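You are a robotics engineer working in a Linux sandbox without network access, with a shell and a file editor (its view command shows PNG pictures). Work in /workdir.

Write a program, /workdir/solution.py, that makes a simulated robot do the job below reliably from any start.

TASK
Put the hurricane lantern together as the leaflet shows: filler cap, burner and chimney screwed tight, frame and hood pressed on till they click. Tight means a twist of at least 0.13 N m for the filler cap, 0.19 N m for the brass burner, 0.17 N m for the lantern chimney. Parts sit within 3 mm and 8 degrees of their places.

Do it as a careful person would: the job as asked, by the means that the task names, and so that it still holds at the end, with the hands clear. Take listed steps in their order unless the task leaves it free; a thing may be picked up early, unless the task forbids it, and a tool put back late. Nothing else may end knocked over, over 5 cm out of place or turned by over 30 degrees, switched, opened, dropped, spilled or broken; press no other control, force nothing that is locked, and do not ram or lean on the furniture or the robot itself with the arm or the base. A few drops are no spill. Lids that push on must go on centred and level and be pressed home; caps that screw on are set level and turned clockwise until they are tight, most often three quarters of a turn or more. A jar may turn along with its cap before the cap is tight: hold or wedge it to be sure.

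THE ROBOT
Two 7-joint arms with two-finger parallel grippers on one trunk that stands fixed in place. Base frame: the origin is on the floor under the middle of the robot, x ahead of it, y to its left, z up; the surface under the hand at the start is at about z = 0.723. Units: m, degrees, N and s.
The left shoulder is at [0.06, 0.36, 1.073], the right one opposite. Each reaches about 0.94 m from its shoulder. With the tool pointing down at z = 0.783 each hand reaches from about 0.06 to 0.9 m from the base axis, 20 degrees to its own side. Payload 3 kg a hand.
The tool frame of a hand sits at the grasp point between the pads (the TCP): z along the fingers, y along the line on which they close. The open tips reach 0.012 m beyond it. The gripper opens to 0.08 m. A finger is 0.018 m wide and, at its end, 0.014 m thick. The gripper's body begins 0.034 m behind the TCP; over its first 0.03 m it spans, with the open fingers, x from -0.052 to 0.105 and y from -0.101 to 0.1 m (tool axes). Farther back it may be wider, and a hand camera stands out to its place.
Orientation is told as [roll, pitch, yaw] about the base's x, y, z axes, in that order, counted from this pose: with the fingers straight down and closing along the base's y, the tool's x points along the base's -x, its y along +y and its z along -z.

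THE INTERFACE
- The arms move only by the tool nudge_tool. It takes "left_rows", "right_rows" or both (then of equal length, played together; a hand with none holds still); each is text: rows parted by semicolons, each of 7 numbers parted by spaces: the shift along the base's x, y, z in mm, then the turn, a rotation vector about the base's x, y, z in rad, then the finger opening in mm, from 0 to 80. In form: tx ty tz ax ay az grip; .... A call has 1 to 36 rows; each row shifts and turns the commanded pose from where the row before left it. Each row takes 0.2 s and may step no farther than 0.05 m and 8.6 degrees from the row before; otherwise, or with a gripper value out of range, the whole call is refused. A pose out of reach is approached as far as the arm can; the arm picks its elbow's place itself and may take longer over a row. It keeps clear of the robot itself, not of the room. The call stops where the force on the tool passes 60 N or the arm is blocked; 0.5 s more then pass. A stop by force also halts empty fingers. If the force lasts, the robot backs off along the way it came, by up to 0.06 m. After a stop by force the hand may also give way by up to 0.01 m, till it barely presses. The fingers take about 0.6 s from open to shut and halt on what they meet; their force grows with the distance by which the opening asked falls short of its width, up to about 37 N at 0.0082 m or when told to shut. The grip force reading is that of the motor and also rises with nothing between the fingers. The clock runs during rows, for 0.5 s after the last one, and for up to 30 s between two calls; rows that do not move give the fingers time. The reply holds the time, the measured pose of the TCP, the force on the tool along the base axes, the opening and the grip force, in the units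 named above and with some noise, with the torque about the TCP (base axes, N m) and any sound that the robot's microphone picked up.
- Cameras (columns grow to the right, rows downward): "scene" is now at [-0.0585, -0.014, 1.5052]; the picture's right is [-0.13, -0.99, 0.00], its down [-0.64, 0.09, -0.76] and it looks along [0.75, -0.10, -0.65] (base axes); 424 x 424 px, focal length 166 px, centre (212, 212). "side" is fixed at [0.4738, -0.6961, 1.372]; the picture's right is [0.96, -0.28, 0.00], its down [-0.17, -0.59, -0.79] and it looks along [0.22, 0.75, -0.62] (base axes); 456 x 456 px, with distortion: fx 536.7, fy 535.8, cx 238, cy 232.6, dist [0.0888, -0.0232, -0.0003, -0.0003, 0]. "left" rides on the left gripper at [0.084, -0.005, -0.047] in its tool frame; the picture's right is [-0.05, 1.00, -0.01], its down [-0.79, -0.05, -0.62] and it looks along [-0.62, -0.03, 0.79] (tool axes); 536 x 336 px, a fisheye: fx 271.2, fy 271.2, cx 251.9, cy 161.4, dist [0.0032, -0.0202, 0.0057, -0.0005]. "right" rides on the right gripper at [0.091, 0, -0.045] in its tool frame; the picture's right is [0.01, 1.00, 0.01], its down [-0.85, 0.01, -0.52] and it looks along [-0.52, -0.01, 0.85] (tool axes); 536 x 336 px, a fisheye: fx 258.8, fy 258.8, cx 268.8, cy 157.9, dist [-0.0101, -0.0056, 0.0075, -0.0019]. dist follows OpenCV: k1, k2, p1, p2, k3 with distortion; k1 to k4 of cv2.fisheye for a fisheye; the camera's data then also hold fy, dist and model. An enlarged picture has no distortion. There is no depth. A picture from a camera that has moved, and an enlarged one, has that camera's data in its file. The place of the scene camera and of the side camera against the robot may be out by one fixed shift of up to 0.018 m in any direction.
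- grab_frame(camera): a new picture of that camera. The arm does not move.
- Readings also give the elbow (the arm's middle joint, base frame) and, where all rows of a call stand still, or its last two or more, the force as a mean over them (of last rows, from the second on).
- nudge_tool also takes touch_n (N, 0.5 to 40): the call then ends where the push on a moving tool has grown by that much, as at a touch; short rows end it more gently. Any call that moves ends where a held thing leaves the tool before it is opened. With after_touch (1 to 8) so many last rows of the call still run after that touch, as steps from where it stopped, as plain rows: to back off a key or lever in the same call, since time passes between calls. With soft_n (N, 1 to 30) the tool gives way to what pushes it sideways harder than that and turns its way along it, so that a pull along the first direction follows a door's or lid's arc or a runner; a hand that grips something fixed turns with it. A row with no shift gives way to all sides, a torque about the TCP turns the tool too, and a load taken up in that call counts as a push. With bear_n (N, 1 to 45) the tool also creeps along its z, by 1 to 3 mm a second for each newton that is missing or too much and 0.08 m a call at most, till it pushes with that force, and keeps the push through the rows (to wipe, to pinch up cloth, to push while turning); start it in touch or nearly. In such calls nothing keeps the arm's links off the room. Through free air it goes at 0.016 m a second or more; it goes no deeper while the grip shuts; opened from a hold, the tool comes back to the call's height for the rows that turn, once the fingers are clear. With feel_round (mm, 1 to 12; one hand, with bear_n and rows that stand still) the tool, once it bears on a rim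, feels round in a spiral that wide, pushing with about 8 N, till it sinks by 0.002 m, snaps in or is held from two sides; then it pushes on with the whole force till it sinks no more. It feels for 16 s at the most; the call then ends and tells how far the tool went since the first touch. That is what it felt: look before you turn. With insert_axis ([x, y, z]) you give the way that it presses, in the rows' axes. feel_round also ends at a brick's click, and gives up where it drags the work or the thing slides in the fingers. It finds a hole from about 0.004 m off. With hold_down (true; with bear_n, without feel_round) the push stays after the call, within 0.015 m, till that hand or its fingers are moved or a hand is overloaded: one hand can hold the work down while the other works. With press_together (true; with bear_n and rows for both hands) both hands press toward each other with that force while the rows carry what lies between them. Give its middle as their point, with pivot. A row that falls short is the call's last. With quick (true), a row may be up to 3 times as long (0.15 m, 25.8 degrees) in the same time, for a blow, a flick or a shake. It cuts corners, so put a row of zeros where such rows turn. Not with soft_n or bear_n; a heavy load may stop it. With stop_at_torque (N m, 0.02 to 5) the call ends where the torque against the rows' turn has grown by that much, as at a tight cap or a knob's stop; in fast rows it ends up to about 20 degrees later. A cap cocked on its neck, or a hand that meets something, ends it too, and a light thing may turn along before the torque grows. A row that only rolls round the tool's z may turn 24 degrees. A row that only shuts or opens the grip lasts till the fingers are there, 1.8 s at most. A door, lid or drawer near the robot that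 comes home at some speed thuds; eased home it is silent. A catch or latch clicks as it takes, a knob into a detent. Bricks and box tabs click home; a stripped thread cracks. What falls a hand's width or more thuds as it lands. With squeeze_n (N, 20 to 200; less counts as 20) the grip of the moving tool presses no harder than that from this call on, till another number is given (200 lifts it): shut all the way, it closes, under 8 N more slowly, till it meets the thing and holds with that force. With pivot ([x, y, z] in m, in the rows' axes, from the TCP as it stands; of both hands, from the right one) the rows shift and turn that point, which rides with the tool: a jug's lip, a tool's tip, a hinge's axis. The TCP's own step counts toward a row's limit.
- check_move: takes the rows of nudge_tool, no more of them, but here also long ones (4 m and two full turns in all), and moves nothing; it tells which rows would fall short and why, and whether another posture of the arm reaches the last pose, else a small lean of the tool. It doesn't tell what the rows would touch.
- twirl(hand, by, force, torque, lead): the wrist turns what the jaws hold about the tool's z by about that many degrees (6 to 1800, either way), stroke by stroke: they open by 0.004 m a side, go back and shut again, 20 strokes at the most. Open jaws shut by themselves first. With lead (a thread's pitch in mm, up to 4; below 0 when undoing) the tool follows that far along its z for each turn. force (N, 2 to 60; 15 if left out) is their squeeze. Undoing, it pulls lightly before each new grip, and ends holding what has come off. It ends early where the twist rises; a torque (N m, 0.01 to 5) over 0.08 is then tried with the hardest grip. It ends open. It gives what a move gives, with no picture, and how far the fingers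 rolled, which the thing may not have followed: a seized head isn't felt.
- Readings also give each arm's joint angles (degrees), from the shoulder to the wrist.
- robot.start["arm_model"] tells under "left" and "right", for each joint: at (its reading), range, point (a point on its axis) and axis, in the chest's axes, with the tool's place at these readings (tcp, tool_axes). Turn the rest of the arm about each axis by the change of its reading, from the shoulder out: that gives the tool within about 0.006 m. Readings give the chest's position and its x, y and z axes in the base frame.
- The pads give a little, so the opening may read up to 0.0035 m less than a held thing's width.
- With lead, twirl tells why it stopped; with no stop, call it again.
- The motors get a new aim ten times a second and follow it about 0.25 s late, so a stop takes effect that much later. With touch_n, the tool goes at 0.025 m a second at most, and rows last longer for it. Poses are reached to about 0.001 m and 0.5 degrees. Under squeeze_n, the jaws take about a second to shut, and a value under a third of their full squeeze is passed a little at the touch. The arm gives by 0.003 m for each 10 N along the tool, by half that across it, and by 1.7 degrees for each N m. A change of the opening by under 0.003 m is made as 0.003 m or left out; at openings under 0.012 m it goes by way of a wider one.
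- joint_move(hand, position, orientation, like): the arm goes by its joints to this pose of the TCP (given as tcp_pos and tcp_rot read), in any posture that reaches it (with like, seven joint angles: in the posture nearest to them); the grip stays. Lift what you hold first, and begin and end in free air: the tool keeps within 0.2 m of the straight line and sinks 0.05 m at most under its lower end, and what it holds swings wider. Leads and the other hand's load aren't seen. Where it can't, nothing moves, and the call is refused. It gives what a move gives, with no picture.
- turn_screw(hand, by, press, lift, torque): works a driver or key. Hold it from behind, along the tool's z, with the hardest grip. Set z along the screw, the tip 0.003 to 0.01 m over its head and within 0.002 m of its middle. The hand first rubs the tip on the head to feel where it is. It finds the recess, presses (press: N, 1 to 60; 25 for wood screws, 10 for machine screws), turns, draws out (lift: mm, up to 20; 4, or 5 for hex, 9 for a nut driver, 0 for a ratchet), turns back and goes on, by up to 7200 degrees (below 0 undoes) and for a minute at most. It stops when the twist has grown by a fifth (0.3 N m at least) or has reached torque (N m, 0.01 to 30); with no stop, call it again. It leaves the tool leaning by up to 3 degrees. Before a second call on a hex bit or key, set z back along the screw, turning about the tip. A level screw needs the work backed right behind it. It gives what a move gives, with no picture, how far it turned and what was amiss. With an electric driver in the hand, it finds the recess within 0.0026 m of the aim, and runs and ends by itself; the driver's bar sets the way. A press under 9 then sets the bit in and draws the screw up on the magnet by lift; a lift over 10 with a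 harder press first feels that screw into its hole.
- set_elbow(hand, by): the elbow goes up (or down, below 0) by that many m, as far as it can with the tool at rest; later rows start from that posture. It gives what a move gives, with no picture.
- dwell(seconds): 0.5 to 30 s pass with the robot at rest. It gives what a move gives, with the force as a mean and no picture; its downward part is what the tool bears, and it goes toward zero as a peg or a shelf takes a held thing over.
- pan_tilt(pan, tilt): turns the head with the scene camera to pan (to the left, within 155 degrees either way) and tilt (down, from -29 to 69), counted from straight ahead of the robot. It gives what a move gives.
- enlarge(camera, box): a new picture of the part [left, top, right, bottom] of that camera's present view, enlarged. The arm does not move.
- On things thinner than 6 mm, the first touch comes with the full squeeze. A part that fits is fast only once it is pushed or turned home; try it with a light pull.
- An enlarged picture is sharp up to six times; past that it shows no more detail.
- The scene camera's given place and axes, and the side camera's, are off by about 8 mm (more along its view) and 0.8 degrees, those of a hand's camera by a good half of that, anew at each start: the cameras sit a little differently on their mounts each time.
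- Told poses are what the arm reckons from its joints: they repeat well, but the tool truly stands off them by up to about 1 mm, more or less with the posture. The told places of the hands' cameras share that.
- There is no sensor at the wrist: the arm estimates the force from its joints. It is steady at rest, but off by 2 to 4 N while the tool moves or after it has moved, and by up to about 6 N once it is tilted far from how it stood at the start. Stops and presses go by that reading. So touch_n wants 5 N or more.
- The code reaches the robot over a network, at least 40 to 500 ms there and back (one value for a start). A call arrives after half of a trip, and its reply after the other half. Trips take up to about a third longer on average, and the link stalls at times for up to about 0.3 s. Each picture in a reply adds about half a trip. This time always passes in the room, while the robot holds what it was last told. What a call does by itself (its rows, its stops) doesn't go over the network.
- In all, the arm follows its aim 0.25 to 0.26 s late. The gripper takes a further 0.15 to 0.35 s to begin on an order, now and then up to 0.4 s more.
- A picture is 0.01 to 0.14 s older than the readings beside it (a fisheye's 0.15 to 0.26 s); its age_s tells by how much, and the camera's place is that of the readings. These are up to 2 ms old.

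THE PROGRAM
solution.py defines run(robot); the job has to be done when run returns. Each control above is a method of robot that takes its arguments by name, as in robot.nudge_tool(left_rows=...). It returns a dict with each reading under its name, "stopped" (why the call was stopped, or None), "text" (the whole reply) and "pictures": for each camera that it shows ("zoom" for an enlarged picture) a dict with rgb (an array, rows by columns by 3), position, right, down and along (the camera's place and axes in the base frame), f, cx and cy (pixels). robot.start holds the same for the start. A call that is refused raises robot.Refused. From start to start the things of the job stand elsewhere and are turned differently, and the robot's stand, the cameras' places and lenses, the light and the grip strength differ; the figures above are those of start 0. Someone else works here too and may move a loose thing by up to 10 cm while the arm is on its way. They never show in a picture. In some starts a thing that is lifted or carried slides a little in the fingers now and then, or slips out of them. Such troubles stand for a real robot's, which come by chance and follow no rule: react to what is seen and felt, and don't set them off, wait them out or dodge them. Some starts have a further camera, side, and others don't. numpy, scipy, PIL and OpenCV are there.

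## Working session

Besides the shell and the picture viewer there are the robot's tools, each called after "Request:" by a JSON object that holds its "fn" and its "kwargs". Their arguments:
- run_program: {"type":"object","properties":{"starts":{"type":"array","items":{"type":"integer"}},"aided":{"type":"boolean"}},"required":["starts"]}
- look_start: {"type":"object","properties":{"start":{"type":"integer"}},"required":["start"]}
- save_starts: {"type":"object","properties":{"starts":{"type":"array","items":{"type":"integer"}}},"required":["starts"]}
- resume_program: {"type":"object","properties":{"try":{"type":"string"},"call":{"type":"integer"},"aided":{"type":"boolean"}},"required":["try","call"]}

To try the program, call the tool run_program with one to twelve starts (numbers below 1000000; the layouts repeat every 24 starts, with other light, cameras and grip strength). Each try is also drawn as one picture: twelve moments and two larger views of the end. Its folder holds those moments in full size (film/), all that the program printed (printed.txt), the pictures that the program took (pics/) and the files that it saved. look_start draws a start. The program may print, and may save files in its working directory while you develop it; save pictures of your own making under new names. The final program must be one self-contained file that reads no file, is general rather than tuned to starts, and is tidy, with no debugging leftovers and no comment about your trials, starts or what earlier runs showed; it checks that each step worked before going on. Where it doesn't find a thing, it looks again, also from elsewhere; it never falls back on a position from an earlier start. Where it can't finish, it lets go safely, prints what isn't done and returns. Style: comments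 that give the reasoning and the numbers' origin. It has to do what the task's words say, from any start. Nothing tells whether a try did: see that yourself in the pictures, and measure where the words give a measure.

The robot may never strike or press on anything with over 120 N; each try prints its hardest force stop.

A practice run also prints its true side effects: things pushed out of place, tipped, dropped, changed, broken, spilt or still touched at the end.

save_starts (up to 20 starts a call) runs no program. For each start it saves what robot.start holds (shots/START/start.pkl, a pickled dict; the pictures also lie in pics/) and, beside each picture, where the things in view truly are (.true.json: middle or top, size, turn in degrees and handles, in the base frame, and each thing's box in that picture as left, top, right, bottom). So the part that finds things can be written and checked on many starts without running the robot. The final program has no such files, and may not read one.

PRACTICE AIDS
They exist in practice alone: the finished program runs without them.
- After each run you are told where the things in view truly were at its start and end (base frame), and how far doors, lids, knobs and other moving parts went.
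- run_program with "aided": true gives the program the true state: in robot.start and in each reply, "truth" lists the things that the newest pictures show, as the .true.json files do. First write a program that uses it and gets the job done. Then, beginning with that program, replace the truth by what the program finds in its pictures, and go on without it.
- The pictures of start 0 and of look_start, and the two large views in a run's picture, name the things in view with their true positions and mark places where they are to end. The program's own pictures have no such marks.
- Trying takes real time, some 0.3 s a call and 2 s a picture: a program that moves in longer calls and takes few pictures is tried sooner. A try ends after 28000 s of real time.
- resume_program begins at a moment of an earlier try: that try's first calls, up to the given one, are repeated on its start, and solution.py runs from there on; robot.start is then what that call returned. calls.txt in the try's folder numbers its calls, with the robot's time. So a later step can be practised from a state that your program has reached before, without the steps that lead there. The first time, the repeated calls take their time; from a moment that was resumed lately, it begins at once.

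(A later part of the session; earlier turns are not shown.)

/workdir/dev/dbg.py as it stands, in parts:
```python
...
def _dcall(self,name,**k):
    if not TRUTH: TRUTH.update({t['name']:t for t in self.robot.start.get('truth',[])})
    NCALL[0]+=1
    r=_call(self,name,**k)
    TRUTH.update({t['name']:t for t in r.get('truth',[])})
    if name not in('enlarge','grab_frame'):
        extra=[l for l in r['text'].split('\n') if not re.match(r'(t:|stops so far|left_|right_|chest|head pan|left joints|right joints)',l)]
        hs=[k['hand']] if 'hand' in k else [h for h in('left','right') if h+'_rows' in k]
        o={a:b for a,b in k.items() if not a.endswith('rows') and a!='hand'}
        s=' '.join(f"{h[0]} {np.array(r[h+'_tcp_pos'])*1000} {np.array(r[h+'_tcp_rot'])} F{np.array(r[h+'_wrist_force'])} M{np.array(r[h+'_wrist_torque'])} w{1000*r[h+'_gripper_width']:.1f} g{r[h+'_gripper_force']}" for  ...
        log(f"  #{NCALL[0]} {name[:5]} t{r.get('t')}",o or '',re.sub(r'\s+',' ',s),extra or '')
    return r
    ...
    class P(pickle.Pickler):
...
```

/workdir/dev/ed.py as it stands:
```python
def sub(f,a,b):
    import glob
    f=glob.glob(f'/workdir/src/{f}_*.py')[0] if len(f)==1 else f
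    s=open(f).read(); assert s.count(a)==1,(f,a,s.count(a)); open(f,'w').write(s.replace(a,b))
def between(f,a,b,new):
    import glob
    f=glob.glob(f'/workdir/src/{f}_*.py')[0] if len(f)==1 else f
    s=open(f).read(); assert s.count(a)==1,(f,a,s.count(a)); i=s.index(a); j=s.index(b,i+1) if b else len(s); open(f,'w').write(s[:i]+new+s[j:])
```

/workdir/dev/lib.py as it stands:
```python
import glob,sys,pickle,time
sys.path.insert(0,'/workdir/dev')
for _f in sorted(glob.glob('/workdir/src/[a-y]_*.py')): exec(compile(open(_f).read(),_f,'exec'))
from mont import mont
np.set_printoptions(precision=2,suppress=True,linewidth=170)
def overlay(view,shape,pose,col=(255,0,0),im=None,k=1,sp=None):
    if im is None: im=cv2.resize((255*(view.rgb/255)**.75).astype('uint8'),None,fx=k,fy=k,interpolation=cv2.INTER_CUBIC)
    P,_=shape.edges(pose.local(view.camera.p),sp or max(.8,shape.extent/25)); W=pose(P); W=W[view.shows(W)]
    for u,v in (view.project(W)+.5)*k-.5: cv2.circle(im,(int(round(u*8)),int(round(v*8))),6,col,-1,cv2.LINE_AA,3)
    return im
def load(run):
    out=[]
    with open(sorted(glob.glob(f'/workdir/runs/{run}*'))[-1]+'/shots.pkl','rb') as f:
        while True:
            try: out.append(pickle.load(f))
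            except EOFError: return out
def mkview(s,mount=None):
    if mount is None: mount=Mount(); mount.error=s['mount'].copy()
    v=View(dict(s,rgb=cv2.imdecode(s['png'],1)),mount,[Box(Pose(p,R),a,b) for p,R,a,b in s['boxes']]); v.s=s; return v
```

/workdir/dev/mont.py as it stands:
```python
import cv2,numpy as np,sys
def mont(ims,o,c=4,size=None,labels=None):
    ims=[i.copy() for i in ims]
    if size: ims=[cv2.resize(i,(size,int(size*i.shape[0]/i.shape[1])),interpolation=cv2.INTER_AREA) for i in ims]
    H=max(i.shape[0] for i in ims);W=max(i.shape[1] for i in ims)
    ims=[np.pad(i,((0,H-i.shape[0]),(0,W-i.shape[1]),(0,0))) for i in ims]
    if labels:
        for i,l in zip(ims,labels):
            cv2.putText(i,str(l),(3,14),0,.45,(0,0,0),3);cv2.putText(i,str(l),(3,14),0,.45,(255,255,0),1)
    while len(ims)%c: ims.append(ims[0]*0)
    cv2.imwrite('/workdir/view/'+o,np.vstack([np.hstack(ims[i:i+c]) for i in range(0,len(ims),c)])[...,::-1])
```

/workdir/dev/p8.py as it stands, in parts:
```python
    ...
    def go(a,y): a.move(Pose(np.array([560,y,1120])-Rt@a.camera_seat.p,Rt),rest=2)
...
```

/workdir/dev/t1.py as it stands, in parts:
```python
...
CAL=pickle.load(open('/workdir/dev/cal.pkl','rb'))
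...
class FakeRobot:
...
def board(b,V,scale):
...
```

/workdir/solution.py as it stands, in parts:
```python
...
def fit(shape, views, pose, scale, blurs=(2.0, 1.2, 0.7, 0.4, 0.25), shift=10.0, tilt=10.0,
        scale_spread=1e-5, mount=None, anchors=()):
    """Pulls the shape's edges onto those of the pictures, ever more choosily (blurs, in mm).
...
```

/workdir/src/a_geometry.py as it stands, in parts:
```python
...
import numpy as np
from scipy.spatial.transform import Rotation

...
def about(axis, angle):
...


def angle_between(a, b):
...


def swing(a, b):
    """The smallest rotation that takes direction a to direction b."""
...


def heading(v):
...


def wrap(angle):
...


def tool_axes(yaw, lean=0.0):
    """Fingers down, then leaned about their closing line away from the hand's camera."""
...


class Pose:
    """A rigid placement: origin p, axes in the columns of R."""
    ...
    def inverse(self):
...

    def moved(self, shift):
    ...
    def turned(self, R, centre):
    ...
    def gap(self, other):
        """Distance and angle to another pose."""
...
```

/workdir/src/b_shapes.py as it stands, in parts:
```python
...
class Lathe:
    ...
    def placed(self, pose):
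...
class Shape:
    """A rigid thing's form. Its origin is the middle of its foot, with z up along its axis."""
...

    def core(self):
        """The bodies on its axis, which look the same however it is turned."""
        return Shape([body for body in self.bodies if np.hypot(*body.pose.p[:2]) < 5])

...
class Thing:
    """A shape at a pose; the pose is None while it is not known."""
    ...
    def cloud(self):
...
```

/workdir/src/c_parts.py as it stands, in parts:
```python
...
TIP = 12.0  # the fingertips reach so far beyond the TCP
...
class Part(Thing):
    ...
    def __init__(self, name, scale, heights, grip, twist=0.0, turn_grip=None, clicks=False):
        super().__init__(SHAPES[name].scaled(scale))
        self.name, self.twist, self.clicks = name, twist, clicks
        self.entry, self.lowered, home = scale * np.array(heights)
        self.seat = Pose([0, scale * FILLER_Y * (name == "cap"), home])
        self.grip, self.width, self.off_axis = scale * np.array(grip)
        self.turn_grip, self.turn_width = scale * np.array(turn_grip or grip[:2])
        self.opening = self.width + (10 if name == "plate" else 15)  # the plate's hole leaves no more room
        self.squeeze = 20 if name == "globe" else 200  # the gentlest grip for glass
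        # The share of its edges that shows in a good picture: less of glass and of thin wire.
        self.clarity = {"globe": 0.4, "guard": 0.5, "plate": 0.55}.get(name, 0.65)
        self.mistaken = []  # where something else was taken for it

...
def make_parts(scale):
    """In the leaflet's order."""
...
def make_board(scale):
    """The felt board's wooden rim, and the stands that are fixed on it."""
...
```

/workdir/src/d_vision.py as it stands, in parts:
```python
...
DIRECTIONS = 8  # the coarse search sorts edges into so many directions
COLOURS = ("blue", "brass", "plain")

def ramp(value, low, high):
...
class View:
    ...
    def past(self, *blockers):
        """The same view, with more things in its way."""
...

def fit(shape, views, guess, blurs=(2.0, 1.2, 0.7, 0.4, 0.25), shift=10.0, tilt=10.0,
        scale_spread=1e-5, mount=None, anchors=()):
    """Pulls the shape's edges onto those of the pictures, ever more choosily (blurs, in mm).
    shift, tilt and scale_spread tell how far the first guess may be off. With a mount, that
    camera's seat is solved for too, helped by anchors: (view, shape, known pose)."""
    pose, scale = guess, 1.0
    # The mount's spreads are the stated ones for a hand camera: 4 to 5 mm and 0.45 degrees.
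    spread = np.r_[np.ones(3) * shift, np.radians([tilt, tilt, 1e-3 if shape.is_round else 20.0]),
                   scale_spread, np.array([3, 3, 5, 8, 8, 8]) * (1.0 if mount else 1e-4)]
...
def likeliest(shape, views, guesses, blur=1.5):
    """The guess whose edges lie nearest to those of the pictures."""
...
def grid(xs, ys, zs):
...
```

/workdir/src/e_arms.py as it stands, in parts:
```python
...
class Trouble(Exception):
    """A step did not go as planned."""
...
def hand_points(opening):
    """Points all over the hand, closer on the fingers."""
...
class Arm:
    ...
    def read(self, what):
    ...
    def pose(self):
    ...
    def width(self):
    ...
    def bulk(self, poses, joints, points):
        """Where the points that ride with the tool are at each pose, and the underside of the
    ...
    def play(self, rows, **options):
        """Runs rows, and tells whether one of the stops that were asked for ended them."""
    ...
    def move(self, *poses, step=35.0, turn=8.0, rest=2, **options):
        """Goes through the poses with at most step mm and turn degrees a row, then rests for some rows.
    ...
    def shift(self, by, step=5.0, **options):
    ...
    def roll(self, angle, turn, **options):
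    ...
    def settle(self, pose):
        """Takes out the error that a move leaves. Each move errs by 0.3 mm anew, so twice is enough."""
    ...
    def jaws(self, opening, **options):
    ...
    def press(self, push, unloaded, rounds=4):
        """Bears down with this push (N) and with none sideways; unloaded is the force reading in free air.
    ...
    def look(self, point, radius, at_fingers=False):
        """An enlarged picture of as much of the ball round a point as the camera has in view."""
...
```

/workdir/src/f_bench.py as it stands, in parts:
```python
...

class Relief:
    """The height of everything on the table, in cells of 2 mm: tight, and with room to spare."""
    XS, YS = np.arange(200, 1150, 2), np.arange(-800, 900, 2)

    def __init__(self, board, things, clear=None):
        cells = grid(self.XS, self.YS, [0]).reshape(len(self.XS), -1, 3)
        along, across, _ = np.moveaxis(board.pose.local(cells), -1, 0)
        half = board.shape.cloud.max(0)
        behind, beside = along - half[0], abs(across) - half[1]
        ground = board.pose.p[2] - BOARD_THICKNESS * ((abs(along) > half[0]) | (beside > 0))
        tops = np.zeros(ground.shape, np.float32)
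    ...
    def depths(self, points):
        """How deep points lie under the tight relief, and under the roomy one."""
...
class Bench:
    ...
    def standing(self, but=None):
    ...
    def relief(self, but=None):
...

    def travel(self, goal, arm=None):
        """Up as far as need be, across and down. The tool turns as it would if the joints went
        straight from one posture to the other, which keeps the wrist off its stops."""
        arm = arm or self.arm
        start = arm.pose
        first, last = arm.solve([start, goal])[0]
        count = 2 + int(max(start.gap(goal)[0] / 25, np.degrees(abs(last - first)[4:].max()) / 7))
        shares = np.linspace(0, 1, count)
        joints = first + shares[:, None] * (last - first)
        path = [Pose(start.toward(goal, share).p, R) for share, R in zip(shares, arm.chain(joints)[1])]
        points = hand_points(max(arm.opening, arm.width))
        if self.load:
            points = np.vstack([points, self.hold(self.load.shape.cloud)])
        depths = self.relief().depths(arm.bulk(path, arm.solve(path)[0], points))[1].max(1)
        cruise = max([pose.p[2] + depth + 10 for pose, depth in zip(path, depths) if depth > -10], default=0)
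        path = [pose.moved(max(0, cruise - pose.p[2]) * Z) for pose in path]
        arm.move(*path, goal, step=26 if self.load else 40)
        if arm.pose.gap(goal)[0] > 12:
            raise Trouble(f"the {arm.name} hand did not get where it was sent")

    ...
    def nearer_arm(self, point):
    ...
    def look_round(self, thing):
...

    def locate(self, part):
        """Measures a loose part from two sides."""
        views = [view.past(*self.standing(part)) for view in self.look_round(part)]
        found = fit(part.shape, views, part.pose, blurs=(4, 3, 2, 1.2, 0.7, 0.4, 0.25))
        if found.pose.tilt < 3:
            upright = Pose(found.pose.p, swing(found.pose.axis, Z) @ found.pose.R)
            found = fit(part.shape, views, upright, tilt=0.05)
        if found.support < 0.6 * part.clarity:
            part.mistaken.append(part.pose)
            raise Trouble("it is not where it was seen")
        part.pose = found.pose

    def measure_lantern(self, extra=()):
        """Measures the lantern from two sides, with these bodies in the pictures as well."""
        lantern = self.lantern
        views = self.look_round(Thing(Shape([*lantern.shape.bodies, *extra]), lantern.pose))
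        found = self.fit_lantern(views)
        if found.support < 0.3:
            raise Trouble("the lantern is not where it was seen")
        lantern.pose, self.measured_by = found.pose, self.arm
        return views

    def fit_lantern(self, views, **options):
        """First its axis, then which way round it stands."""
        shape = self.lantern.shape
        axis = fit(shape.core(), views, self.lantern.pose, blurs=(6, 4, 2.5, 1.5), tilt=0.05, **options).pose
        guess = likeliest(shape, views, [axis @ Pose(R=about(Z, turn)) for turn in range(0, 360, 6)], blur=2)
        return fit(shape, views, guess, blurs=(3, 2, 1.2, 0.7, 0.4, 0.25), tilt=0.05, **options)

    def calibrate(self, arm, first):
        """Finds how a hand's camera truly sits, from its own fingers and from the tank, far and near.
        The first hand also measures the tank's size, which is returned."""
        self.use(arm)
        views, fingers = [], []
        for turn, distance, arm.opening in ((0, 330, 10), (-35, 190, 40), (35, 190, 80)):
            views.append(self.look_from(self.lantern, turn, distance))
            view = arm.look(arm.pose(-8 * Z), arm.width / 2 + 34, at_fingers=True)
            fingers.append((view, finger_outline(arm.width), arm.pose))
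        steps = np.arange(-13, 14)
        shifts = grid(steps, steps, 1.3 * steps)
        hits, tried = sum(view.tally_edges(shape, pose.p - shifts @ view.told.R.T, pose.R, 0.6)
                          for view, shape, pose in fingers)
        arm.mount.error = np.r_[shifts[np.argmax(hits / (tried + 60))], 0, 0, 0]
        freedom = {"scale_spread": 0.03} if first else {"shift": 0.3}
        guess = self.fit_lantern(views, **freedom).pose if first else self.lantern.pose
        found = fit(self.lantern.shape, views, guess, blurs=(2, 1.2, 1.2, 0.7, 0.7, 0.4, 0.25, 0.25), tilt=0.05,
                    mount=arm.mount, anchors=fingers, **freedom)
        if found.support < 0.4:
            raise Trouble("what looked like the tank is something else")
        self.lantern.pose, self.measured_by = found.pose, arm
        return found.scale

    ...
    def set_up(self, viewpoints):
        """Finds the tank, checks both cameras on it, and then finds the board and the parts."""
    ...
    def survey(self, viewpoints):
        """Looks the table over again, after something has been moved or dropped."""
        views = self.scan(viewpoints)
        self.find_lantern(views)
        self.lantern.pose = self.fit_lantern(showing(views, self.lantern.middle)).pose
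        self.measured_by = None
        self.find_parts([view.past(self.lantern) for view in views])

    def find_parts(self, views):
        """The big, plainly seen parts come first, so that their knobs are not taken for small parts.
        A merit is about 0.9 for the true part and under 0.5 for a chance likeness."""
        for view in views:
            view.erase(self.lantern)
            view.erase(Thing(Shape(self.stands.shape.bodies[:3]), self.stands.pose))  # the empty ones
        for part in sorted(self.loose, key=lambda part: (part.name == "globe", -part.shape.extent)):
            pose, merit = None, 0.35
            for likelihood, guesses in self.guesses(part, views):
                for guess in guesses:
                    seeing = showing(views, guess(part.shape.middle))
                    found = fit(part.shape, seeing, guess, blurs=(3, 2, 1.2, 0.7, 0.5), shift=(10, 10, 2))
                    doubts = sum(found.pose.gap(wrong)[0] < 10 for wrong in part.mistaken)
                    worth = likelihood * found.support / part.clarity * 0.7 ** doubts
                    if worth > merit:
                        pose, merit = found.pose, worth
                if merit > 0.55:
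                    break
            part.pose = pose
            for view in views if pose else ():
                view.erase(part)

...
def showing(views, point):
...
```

View /workdir/view/a.png

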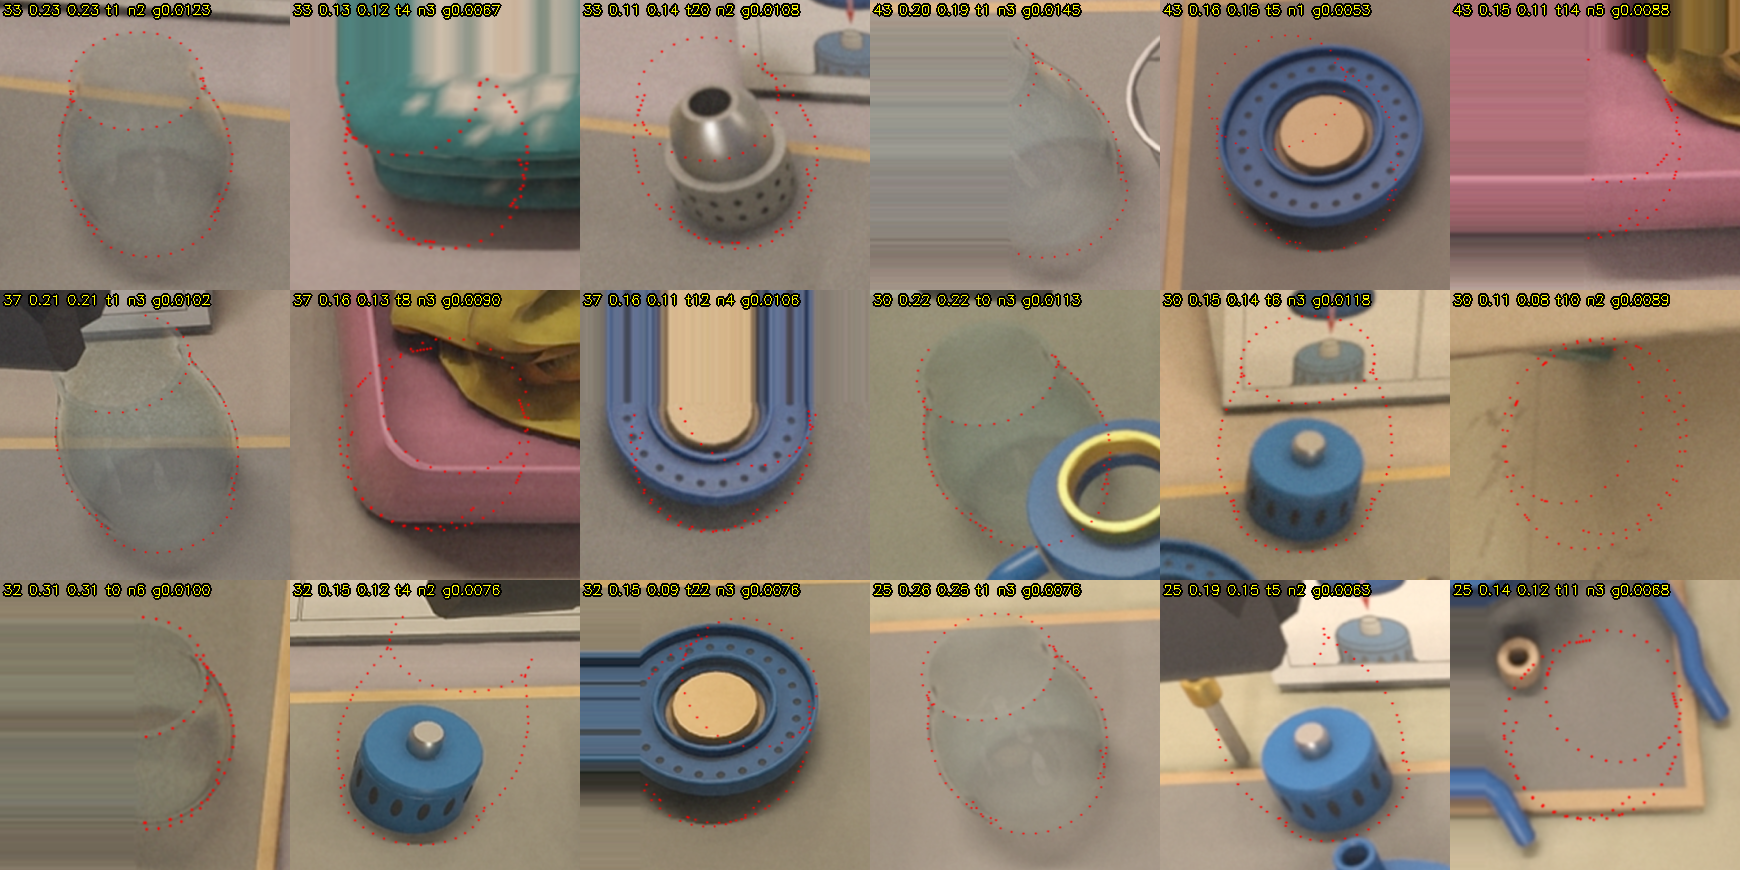

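```bash
cd /workdir/dev && python3 - <<'EOF'
from ed import *
sub('a','from scipy.spatial.transform','from scipy.spatial import cKDTree\nfrom scipy.spatial.transform')
sub('f','''                    worth = likelihood * found.support / part.clarity * 0.7 ** doubts
''','''                    doubts += angle_between(found.pose.axis, guess.axis) / 20
                    worth = likelihood * found.support / part.clarity * 0.7 ** doubts
''')
sub('c','{"globe": 0.4,','{"globe": 0.35,')
sub('c','''        self.mistaken = []''','''        # The ways to grasp it. The plate's rims are too low for fingers that lean.
        self.azimuths = np.array([90, 270]) if name == "frame" else np.arange(0, 360, 15)
        self.leans = (0,) if name == "plate" else (0, 10, 20, 30, 40, 50, 60, 72, 85, -15, -30, -45)
        self.mistaken = []''')
between('f','    def locate(self, part):','    def calibrate(','''    def locate(self, part):
        """Measures a loose part from two sides."""
        views = [view.past(*self.standing(part)) for view in self.look_round(part)]
        found = fit(part.shape, views, part.pose, blurs=WIDE)
        upright = found.pose.tilt < 3
        if upright:
            found = fit(part.shape, views, Pose(found.pose.p, swing(found.pose.axis, Z) @ found.pose.R), tilt=0.05)
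        if found.support < 0.6 * part.clarity:
            part.mistaken.append(part.pose)
            raise Trouble("it is not where it was seen")
        part.pose = found.pose
        if part.shape.is_round:  # with its x axis level, one of its grasps is level too
            part.pose.R = np.eye(3) if upright else about(Z, heading(found.pose.axis) + 90) @ about(X, found.pose.tilt)

    def measure_lantern(self, newest=None):
        """Measures the lantern from two sides, with the part that has just been put on it in view."""
        lantern = self.lantern
        added = [Thing(newest.shape, lantern.pose @ newest.seat)] if newest else []
        whole = Thing(lantern.shape.joined(newest.shape, newest.seat), lantern.pose) if newest else lantern
        views = self.look_round(whole)
        self.follow_lantern([view.past(*added) for view in views])
        self.measured_by = self.arm
        return views

    def follow_lantern(self, views, turns=(), **options):
        found = self.fit_lantern(views, turns, **options)
        if found.support < 0.25:
            raise Trouble("the lantern is not where it was seen")
        self.lantern.pose = found.pose

    def fit_lantern(self, views, turns, **options):
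        """If it may have turned by one of these angles: first its axis, then which way round it stands."""
        shape, guess = self.lantern.shape, self.lantern.pose
        if turns:
            axis = fit(shape.core(), views, guess, blurs=(6, 4, 2.5, 1.5), tilt=0.05, **options).pose
            guess = likeliest(shape, views, [axis @ Pose(R=about(Z, turn)) for turn in turns], blur=2)
        return fit(shape, views, guess, blurs=WIDE, tilt=0.05, **options)

''')
sub('f','self.fit_lantern(views, **freedom)','self.fit_lantern(views, ANY_TURN, **freedom)')
sub('f','self.lantern.pose = self.fit_lantern(showing(views, self.lantern.middle)).pose','self.follow_lantern(showing(views, self.lantern.middle), ANY_TURN)')
sub('f','''

class Relief:''','''ANY_TURN = range(0, 360, 6)


class Relief:''')
sub('d','''COLOURS = (''','''# A fit's steps: how far (mm) an edge of the picture may lie from the shape's and still pull at it.
NARROW = (2.0, 1.2, 0.7, 0.4, 0.25)
WIDE = (4.0, 3.0, *NARROW)
COLOURS = (''')
sub('d','blurs=(2.0, 1.2, 0.7, 0.4, 0.25), shift','blurs=NARROW, shift')
sub('b','''    def core(self):''','''    def joined(self, other, pose):
        return Shape(self.bodies + [body.placed(pose) for body in other.bodies], self.is_round)

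    def core(self):''')
EOF
cat > ../src/g_handling.py <<'EOF'
# --------------------------------------------------------------------------------------
# Handling: choosing a grasp, picking a part up and lowering it into its seat.
# --------------------------------------------------------------------------------------

TOUCH = 6  # N, just over what the force reading wanders by on the move
# Where to try again if a part stops on a rim. The seats leave 0.5 to 1.4 mm of play.
HOPS = [0 * X] + [radius * about(Z, turn) @ X for radius, turns in (
    (0.9, (0, 180, 60, 240, 120, 300)), (1.7, (0, 180, 35, 215, 145, 325, 90, 270))) for turn in turns]


class Fitter(Bench):
    def __init__(self, robot):
        super().__init__(robot)
        self.origin = None  # where the part in the hand was taken from

    # ---- planning

    def grasp_costs(self, arm, part, pose):
        """The tool poses of all grasps of a part that stands so, and their costs by azimuth and lean."""
        tools = [pose @ part.grasp(*way) for way in itertools.product(part.azimuths, part.leans)]
        # Other things being equal, the fingers point down and the camera is on the far side.
        wishes = [angle_between(tool.axis, -Z) / 60 + (wrap(heading(tool.R[:, 1]) - 90 - arm.bearing(tool.p)) / 130) ** 2
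                  for tool in tools]
        costs = self.relief(part).costs(arm, tools, part.opening) + wishes
        return tools, costs.reshape(len(part.azimuths), -1)

    def plan(self, part, goal, arms):
        """The arm and the grasp that suit both where a part is and where it is to go, and the goal
        turned about its axis as suits them. Only for the tank does that turn matter."""
        turns = wrap(part.azimuths - part.azimuths[:, None])
        costs = np.array([self.grasp_costs(arm, part, part.pose)[1][:, None] + self.grasp_costs(arm, part, goal)[1]
                          + abs(turns[..., None]) / 25 * (part is self.lantern) + 0.3 * (arm is not self.arm)
                          for arm in arms])
        if not costs.min() < 40:
            raise Trouble("no hand can get at it")
        k, take, leave, lean = np.unravel_index(costs.argmin(), costs.shape)
        return arms[k], part.grasp(part.azimuths[take], part.leans[lean]), goal @ Pose(R=about(Z, turns[take, leave]))

    def seat(self, part, height):
        """Over the part's seat, with its foot at this height over the tank's."""
        return self.lantern.pose @ Pose([*part.seat.p[:2], height])

    def choose_spot(self):
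        """Where to build: on the felt, near enough for one hand to work on it from straight above and for
        the other to reach it, and where the growing lantern bars the way to no part."""
        radius = self.lantern.shape.radius
        half = self.board.shape.cloud.max(0) - radius - 6
        spots = self.board.pose(grid(np.arange(-half[0], half[0], 6), np.arange(-half[1], half[1], 6), [0]))

        def gaps(points):
            return cKDTree(points[:, :2]).query(spots[:, :2], distance_upper_bound=120)[0] - radius

        # With the fingers straight down, a hand reaches 790 mm from its shoulder.
        near, far = np.sort([arm.distance(spots) for arm in self.arms], 0)
        costs = (np.maximum(near - 720, 0) / 25) ** 2 + (np.maximum(far - 760, 0) / 60) ** 2
        costs += 30 * ramp(gaps(np.vstack([thing.cloud for thing in self.standing(self.lantern)])), 30, 0) ** 4
        top = self.lantern.shape.height
        for part in self.loose:
            options = []
            for arm in self.arms if part.pose else ():
                tools, own = self.grasp_costs(arm, part, part.pose)
                best = [k for k in own.argsort(None)[:25] if own.flat[k] < 10]
                for k in best:
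                    points = arm.bulk([tools[k]], arm.zero[None], hand_points(part.opening))[0]
                    low = points[points[:, 2] < spots[0, 2] + top + 8]
                    options.append(own.flat[k] + 10 * ramp(gaps(low), 20, -20) ** 2)
            costs += np.min(options, 0) if options else 0
            top = max(top, part.seat.p[2] + part.shape.height)
        spot = spots[costs.argmin()]
        # The filler neck faces the robot, and the frame will stand across the way that the hands come.
        return Pose(spot, about(Z, np.mean([arm.bearing(spot) for arm in self.arms]) - 90))

    # ---- picking up

    def pick(self, part, grasp):
        arm = self.arm
        arm.opening = part.opening
        tool = part.pose @ grasp
        self.travel(tool.moved((part.cloud[:, 2].max() + TIP + 10 - tool.p[2]) * Z), but=part)
        # A last look: someone may have moved the part, and the arm's error differs with its posture.
        view = arm.look(part.middle, part.shape.extent + 12).past(*self.standing(part))
        found = fit(part.shape, [view], part.pose, shift=0.6, tilt=0.3)
        if found.support < 0.5 * part.clarity or found.pose.gap(part.pose)[0] > 3:
            raise Trouble("it has been moved")
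        part.pose, tool = found.pose, found.pose @ grasp
        arm.move(tool.moved((arm.pose.p[2] - tool.p[2]) * Z))
        if part.name == "plate":  # only 2 mm of its rims stand over its stand's peg, so feel for that
            tool = tool.moved(-2.5 * Z)
        if arm.move(tool, step=4, touch_n=TOUCH):
            if arm.pose.p[2] > tool.p[2] + 5:
                raise Trouble("the fingers met something on the way down to it")
            tool = tool.moved((arm.pose.p[2] + 0.4 - tool.p[2]) * Z)
        arm.settle(tool)
        self.load, self.hold, self.origin = part, arm.pose.inverse() @ part.pose, part.pose
        arm.jaws(0, squeeze_n=part.squeeze)
        self.check_grip()
        arm.shift((8 if part is self.lantern else 20) * Z)
        self.check_hold()

    def check_grip(self):
        """The pads give, so the opening may read up to 3.5 mm under the part's width."""
        if not max(1, self.load.width - 3.5) < self.arm.width < self.load.width + 3:
            raise Trouble("it is not in the fingers as it should be")

    def check_hold(self):
        """Measures how the part sits in the fingers: much as it was taken, unless it has slid."""
        self.check_grip()
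        arm, shape = self.arm, self.load.shape
        guess = arm.pose @ self.hold
        views = [arm.look(guess(shape.middle), shape.extent + 12)]
        firm = fit(shape, views, guess, shift=0.5, tilt=1.5)
        slid = fit(shape, views, guess, blurs=(6, *WIDE), shift=4, tilt=10)
        self.hold = arm.pose.inverse() @ (slid if slid.support > 1.15 * firm.support else firm).pose

    @property
    def carried(self):
        return Thing(self.load.shape, self.arm.pose @ self.hold)

    # ---- putting down

    def release(self):
        self.load.pose = self.carried.pose
        self.arm.jaws(max(self.load.opening, self.arm.width + 8))
        self.load = None
        self.arm.shift(25 * Z)

    def set_down(self, pose):
        self.travel(pose.moved(8 * Z) @ self.hold.inverse())
        self.arm.shift(-11 * Z, step=2, touch_n=TOUCH + 2)
        self.release()

    def insert(self, part, R):
        """Lowers the part in the hand, turned so, till it is in its seat or can fall there."""
        arm = self.arm

        def tool(height):
            return Pose(self.seat(part, height).p, R) @ self.hold.inverse()

        def lower(hop):
            self.check_hold()
            self.follow_lantern([arm.look(self.seat(part, part.seat.p[2]).p, 80).past(self.carried)], shift=0.7)
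            arm.move(tool(part.entry + 3).moved(hop), step=5)
            arm.settle(tool(part.entry + 3).moved(hop))
            way = part.entry + 3 - part.lowered + (0 if part.off_axis else 2.5)
            arm.shift(-way * Z, step=2, touch_n=TOUCH)
            return self.carried.pose.p[2] - self.seat(part, part.lowered).p[2]

        self.travel(tool(part.entry + 12))
        tried = []
        for hop in HOPS:
            tried.append(lower(hop))
            if tried[-1] < min(2.2, (part.entry - part.lowered) / 2):
                break
            arm.move(tool(part.entry + 4).moved(hop), step=5)
        else:
            lower(HOPS[np.argmax(np.array(tried) < min(tried) + 1)])
        self.release()

    def move_tank(self):
        """Brings the tank to the spot to build on. From far off, a hand can only draw it nearer, and
        needs a second go to turn it."""
        tank, spot = self.lantern, self.choose_spot()
        for _ in range(4):
            distance, angle = tank.pose.gap(spot)
            if distance < 8 and angle < 12:
                return
            self.take_over(self.plan(tank, spot, self.arms)[0])
            _, grasp, goal = self.plan(tank, spot, [self.arm])
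            self.pick(tank, grasp)
            self.set_down(goal)
            self.measure_lantern()
        raise Trouble("it does not stay where it is put")

    def take_over(self, arm, newest=None):
        """Each arm errs in its own way, so it measures the lantern for itself."""
        self.use(arm)
        if self.measured_by is not arm:
            self.measure_lantern(newest)

    def put_on(self, part):
        # Held by one side, a part is let go with a finger close to what it goes over: no fault of the grasp.
        height = part.entry if part.off_axis else part.lowered
        self.take_over(self.plan(part, self.seat(part, height), self.arms)[0])
        self.locate(part)
        _, grasp, goal = self.plan(part, self.seat(part, height), [self.arm])
        self.pick(part, grasp)
        self.insert(part, goal.R)

    def let_go(self):
        """Puts back what is in the hand, and draws the hand up."""
        arm = self.arm
        if self.load and arm.width > 1:
            arm.shift(10 * Z)
            self.set_down(self.origin)
        self.load = None
        arm.jaws(arm.width + 8)
        arm.shift(30 * Z)
EOF
cat > ../src/h_job.py <<'EOF'
# --------------------------------------------------------------------------------------
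# The job: each part in the leaflet's order is put on, made fast and checked.
# --------------------------------------------------------------------------------------

STROKE = 104  # degrees that the fingers can turn round the burner without meeting the filler cap
PITCH = 2.0
ATTEMPTS = 6


class Job(Fitter):
    def upright_tool(self, part, height, turn=0.0):
        """Fingertips at this height on the part's axis, closing along the line of the sockets."""
        yaw, bearing = heading(self.lantern.pose.R[:, 1]), self.arm.bearing(self.lantern.pose.p)
        return Pose(self.seat(part, height + TIP).p, tool_axes(bearing + wrap(2 * (yaw - bearing)) / 2 + turn))

    def screw(self, part):
        """Turns the part clockwise, stroke by stroke, till it bears well over the twist asked for.
        The hand bears down meanwhile, so that the felt holds the tank: it slips at about 0.02 N m for
        each newton, which also spares the thread."""
        self.take_over(self.nearer_arm(self.lantern.middle), part)
        arm, push = self.arm, 18
        for stroke in range(30):  # the longest thread takes 11 full ones
            foot = max(part.seat.p[2], part.lowered - stroke * PITCH * STROKE / 360)
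            start = self.upright_tool(part, foot + part.turn_grip, STROKE / 2)
            arm.opening = part.turn_width + 10
            if not stroke:
                self.travel(start.moved(25 * Z))
            arm.move(start, step=6)
            arm.settle(start)
            unloaded = arm.force
            arm.jaws(0, squeeze_n=200)
            if abs(arm.width + 0.7 - part.turn_width) > 2.8:
                raise Trouble("it is not on its neck")
            arm.press(push, unloaded)
            stiff = arm.roll(-STROKE, 6, stop_at_torque=0.17)
            if stiff:  # the stop has taken the push away
                arm.press(push, unloaded)
                arm.roll(-5, 2)
            # The torque reading wanders as the arm moves, but hardly while it only lets go.
            twist = arm.read("wrist_torque")[2]
            arm.press(0, unloaded, rounds=1)
            arm.jaws(part.turn_width + 10)
            twist -= arm.read("wrist_torque")[2]
            view = arm.look(self.lantern.middle, 90).past(Thing(part.shape, self.seat(part, foot)))
            before, axis = self.lantern.pose, self.seat(part, 0).p
            swung = [before.turned(about(Z, -turn), axis) for turn in range(0, 45 if stiff else 1, 3)]
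            self.lantern.pose = likeliest(self.lantern.shape, [view], swung)
            self.follow_lantern([view], shift=(3, 3, 0.1))
            if stiff and twist > 1.4 * part.twist:
                arm.shift(25 * Z)
                return
            if before.gap(self.lantern.pose)[1] > 3:
                push = min(push + 6, 42)
        raise Trouble("it does not get tight")

    def press_home(self, part, clicks):
        """Presses on the part's top with the fingertips, ever harder, till it has clicked."""
        self.take_over(self.nearer_arm(self.lantern.middle), part)
        arm = self.arm
        arm.opening = 20 if part.name == "frame" else 0  # on both sides of the collar, or on the knob
        start = self.upright_tool(part, part.lowered + part.shape.height + 5)
        self.travel(start.moved(10 * Z))
        arm.settle(start)
        unloaded = arm.force
        if not arm.shift(-10 * Z, step=2, touch_n=TOUCH):
            raise Trouble("it is not on its seat")
        for push in range(12, 53, 8):  # a push fit takes 42 N at the most
            if self.link.clicks == clicks:
                arm.press(push, unloaded, rounds=2)
        arm.press(0, unloaded, rounds=1)
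        arm.shift(20 * Z)
        if self.link.clicks == clicks:
            raise Trouble("it does not click")

    def inspect(self, part):
        """Checks from two sides that the part is home. From then on it counts as part of the lantern."""
        views = [view.past(self.lantern) for view in self.measure_lantern(part)]
        home = self.lantern.pose @ part.seat
        found = max((fit(part.shape, views, home.moved(high * Z), blurs=NARROW) for high in (0, 3, 6)),
                    key=lambda found: found.support)
        part.pose = found.pose
        if found.support < 0.5 * part.clarity or found.pose.gap(home)[0] > 2.2 or found.pose.tilt > 4:
            raise Trouble("it is not home")
        self.lantern.shape = self.lantern.shape.joined(part.shape, part.seat)
        self.loose.remove(part)

    def add(self, part):
        if not part.pose:
            raise Trouble("it is nowhere to be seen")
        clicks = self.link.clicks
        self.put_on(part)
        if part.twist:
            self.screw(part)
        if part.clicks:
            self.press_home(part, clicks)
        self.inspect(part)

    def persist(self, name, step):
        """Tries a step till it works. After a mishap: let go, and look the table over afresh."""
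        for attempt in range(ATTEMPTS):
            try:
                if attempt:
                    self.let_go()
                if not self.board:
                    self.set_up(SURVEYS[attempt % 2])
                elif attempt:
                    self.survey(SURVEYS[(attempt - 1) % 2])
                return step()
            except Trouble as trouble:
                print(f"{name}: {trouble}")
        raise Trouble(name)

    def assemble(self):
        self.persist("tank", self.move_tank)
        while self.loose:
            self.persist(self.loose[0].name, lambda: self.add(self.loose[0]))


def run(robot):
    job = Job(robot)
    try:
        job.assemble()
        print("The lantern is together.")
    except Trouble:
        print("Not put on:", ", ".join(part.name for part in job.loose) or "any part")
        job.let_go()
    job.use(None)
EOF
python3 - <<'EOF'
from ed import *
sub('f','def travel(self, goal, arm=None):','def travel(self, goal, arm=None, but=None):')
sub('f','depths = self.relief().depths(arm.bulk(path','depths = self.relief().depths(arm.bulk(path')
sub('f','def travel(self, goal, arm=None, but=None):','def travel(self, goal, arm=None):')
sub('g',', but=part)',')')
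sub('g','''                    points = arm.bulk([tools[k]], arm.zero[None], hand_points(part.opening))[0]
''','''                    points = tools[k](hand_points(part.opening))
''')
EOF
cat > t4.py <<'EOF'
from t1 import *
import lib
for k in map(int,sys.argv[1:]):
    f=pickle.load(open(f'found_{k}.pkl','rb')); T=load(CAL[k]['dir'])[-1]['truth']; b=Job(FakeRobot(k)); b.lantern,*b.loose=make_parts(f['scale']); b.lantern.pose=Pose(*f['tank'])
    rim,st=make_board(f['scale']); b.board=Thing(rim,Pose(*f['board'])); b.stands=Thing(st,b.board.pose)
    for p in b.loose:
        t=T[p.name]; p.pose=Pose(*f['parts'][p.name]) if t['tilt']>3 or p.name=='frame' else Pose(np.r_[t['centre'][:2],t['foot_top_z'][0]]*1000)
        if p.shape.is_round and t['tilt']>3: p.pose.R=about(Z, heading(p.pose.axis) + 90) @ about(X, p.pose.tilt)
    t0=time.time(); spot=b.choose_spot(); o=['%d spot %s d %s gap %.0f %.0fs'%(k,spot.p[:2].round(),[round(a.distance(spot.p)) for a in b.arms],min(np.linalg.norm((t.cloud-spot.p)[:,:2],axis=1).min() for t in b.standing(b.lantern))-60,time.time()-t0)]
    def show(p,goal):
        try: a,g,G=b.plan(p,goal,b.arms)
        except Trouble: o.append('!!!!'+p.name); return goal
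        b.arm=a; c=b.relief(p).costs(a,[p.pose@g,G@g],p.opening); lean=angle_between(g.axis,-Z)*np.sign(-g.R[2,0]+1e-9)
        if c.sum()>1.5 or p.name in('tank','frame'): o.append('%s %s l%.0f y%.0f>%.0f c%.1f+%.1f'%(p.name,a.name[0],lean,*(wrap(heading((P@g).R[:,1])-90) for P in(p.pose,G)),*c))
        return G
    for _ in range(4):
        d,an=b.lantern.pose.gap(spot)
        if d<8 and an<12: break
        b.lantern.pose=show(b.lantern,spot)
    for p in list(b.loose):
        show(p,b.seat(p,p.entry if p.off_axis else p.lowered)); b.lantern.shape=b.lantern.shape.joined(p.shape,p.seat); b.loose.remove(p)
    print(' | '.join(o),'%.0fs'%(time.time()-t0),flush=True)
EOF
export OMP_NUM_THREADS=1; (python3 t4.py $(seq 24 35) > /tmp/a.txt 2>&1 &) ; timeout 560 python3 t4.py $(seq 36 47) > /tmp/b.txt 2>&1; sleep 15; cat /tmp/a.txt /tmp/b.txt
```

```text
24 spot [702.  14.] d [729, 743] gap 20 3s | tank r l20 y80>-29 c0.0+0.0 | wick l l40 y0>-59 c1.6+0.3 | frame r l40 y103>1 c0.0+0.0 8s
25 spot [683.  49.] d [696, 745] gap 26 3s | tank l l0 y22>-72 c0.0+0.0 | frame r l50 y29>3 c0.0+0.0 8s
26 spot [689.  -7.] d [728, 721] gap 29 2s | tank r l10 y10>30 c0.0+0.0 | frame r l40 y-63>-0 c0.0+0.0 8s
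27 spot [723.  72.] d [723, 791] gap 22 3s | tank l l0 y-23>-10 c0.0+0.0 | frame r l60 y-165>5 c1.3+0.2 8s
28 spot [694.   5.] d [727, 732] gap 20 2s | tank l l10 y-27>-30 c0.0+0.0 | wick l l10 y-90>-60 c2.4+0.5 | frame r l60 y69>0 c0.4+0.9 8s
29 spot [753. 100.] d [740, 832] gap 21 3s | tank l l0 y-40>-8 c0.0+0.0 | frame r l60 y78>7 c0.0+0.0 8s
30 spot [743.  79.] d [738, 812] gap 19 3s | tank l l0 y17>-70 c0.0+0.0 | frame r l10 y41>5 c0.0+0.0 8s
31 spot [719. 141.] d [694, 828] gap 25 3s | tank l l10 y2>-51 c0.0+0.0 | frame r l60 y-12>9 c0.0+0.0 9s
32 spot [694.  80.] d [694, 772] gap 43 3s | tank l l10 y-23>-10 c0.0+0.0 | frame r l50 y2>5 c0.0+0.0 9s
33 spot [689.  62.] d [696, 757] gap 15 3s | tank r l10 y36>34 c0.0+0.0 | frame r l30 y143>4 c0.0+0.0 9s
34 spot [716.  54.] d [724, 776] gap 39 3s | tank r l10 y-37>124 c0.4+0.1 | tank r l0 y19>49 c0.0+0.0 | wick l l30 y-15>-26 c2.0+0.3 | frame r l-45 y32>-176 c14.5+0.0 9s
35 spot [725. 166.] d [692, 848] gap 22 3s | tank l l0 y-40>-4 c0.2+0.0 | frame r l72 y-19>11 c1.3+2.7 8s
36 spot [728. 167.] d [696, 852] gap 24 3s | tank l l0 y6>-34 c0.0+0.0 | frame r l72 y57>11 c0.0+2.1 8s
37 spot [762. 169.] d [728, 879] gap 27 3s | tank l l10 y-48>56 c0.1+0.0 | wick l l60 y83>-64 c37.8+0.3 | frame r l72 y-0>11 c0.0+2.4 8s
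38 spot [749. 101.] d [736, 829] gap 23 2s | tank l l0 y-85>37 c0.1+0.0 | frame r l60 y-100>7 c3.0+0.0 8s
39 spot [698. 149.] d [673, 816] gap 43 2s | tank l l0 y24>-50 c0.0+0.0 | frame r l60 y-2>10 c0.0+0.0 8s
40 spot [717.  92.] d [710, 797] gap 27 3s | tank l l0 y12>-54 c0.0+0.0 | frame r l50 y-29>6 c0.0+0.0 8s
41 spot [741. 160.] d [710, 857] gap 20 3s | tank l l0 y-10>-5 c0.0+0.0 | frame r l72 y96>10 c0.3+2.9 8s
42 spot [702.  71.] d [704, 773] gap 26 3s | tank l l10 y-31>-25 c0.0+0.0 | frame r l50 y14>5 c0.0+0.0 9s
43 spot [767. 161.] d [735, 878] gap 23 3s | tank l l0 y31>-65 c0.0+0.0 | frame r l60 y111>10 c0.0+0.0 9s
44 spot [738.  70.] d [737, 803] gap 30 3s | tank l l0 y-67>20 c0.0+0.0 | frame r l30 y90>5 c0.0+0.0 9s
45 spot [692. 115.] d [678, 791] gap 24 3s | tank l l0 y-21>-22 c0.1+0.0 | frame r l50 y51>8 c0.0+0.0 8s
46 spot [682. 159.] d [654, 811] gap 23 3s | tank l l0 y69>-94 c0.0+0.0 | frame l l40 y-153>11 c0.2+0.0 8s
47 spot [730. 156.] d [700, 846] gap 26 3s | tank l l0 y72>-110 c0.0+0.0 | frame r l60 y106>10 c0.5+0.0 9s
```

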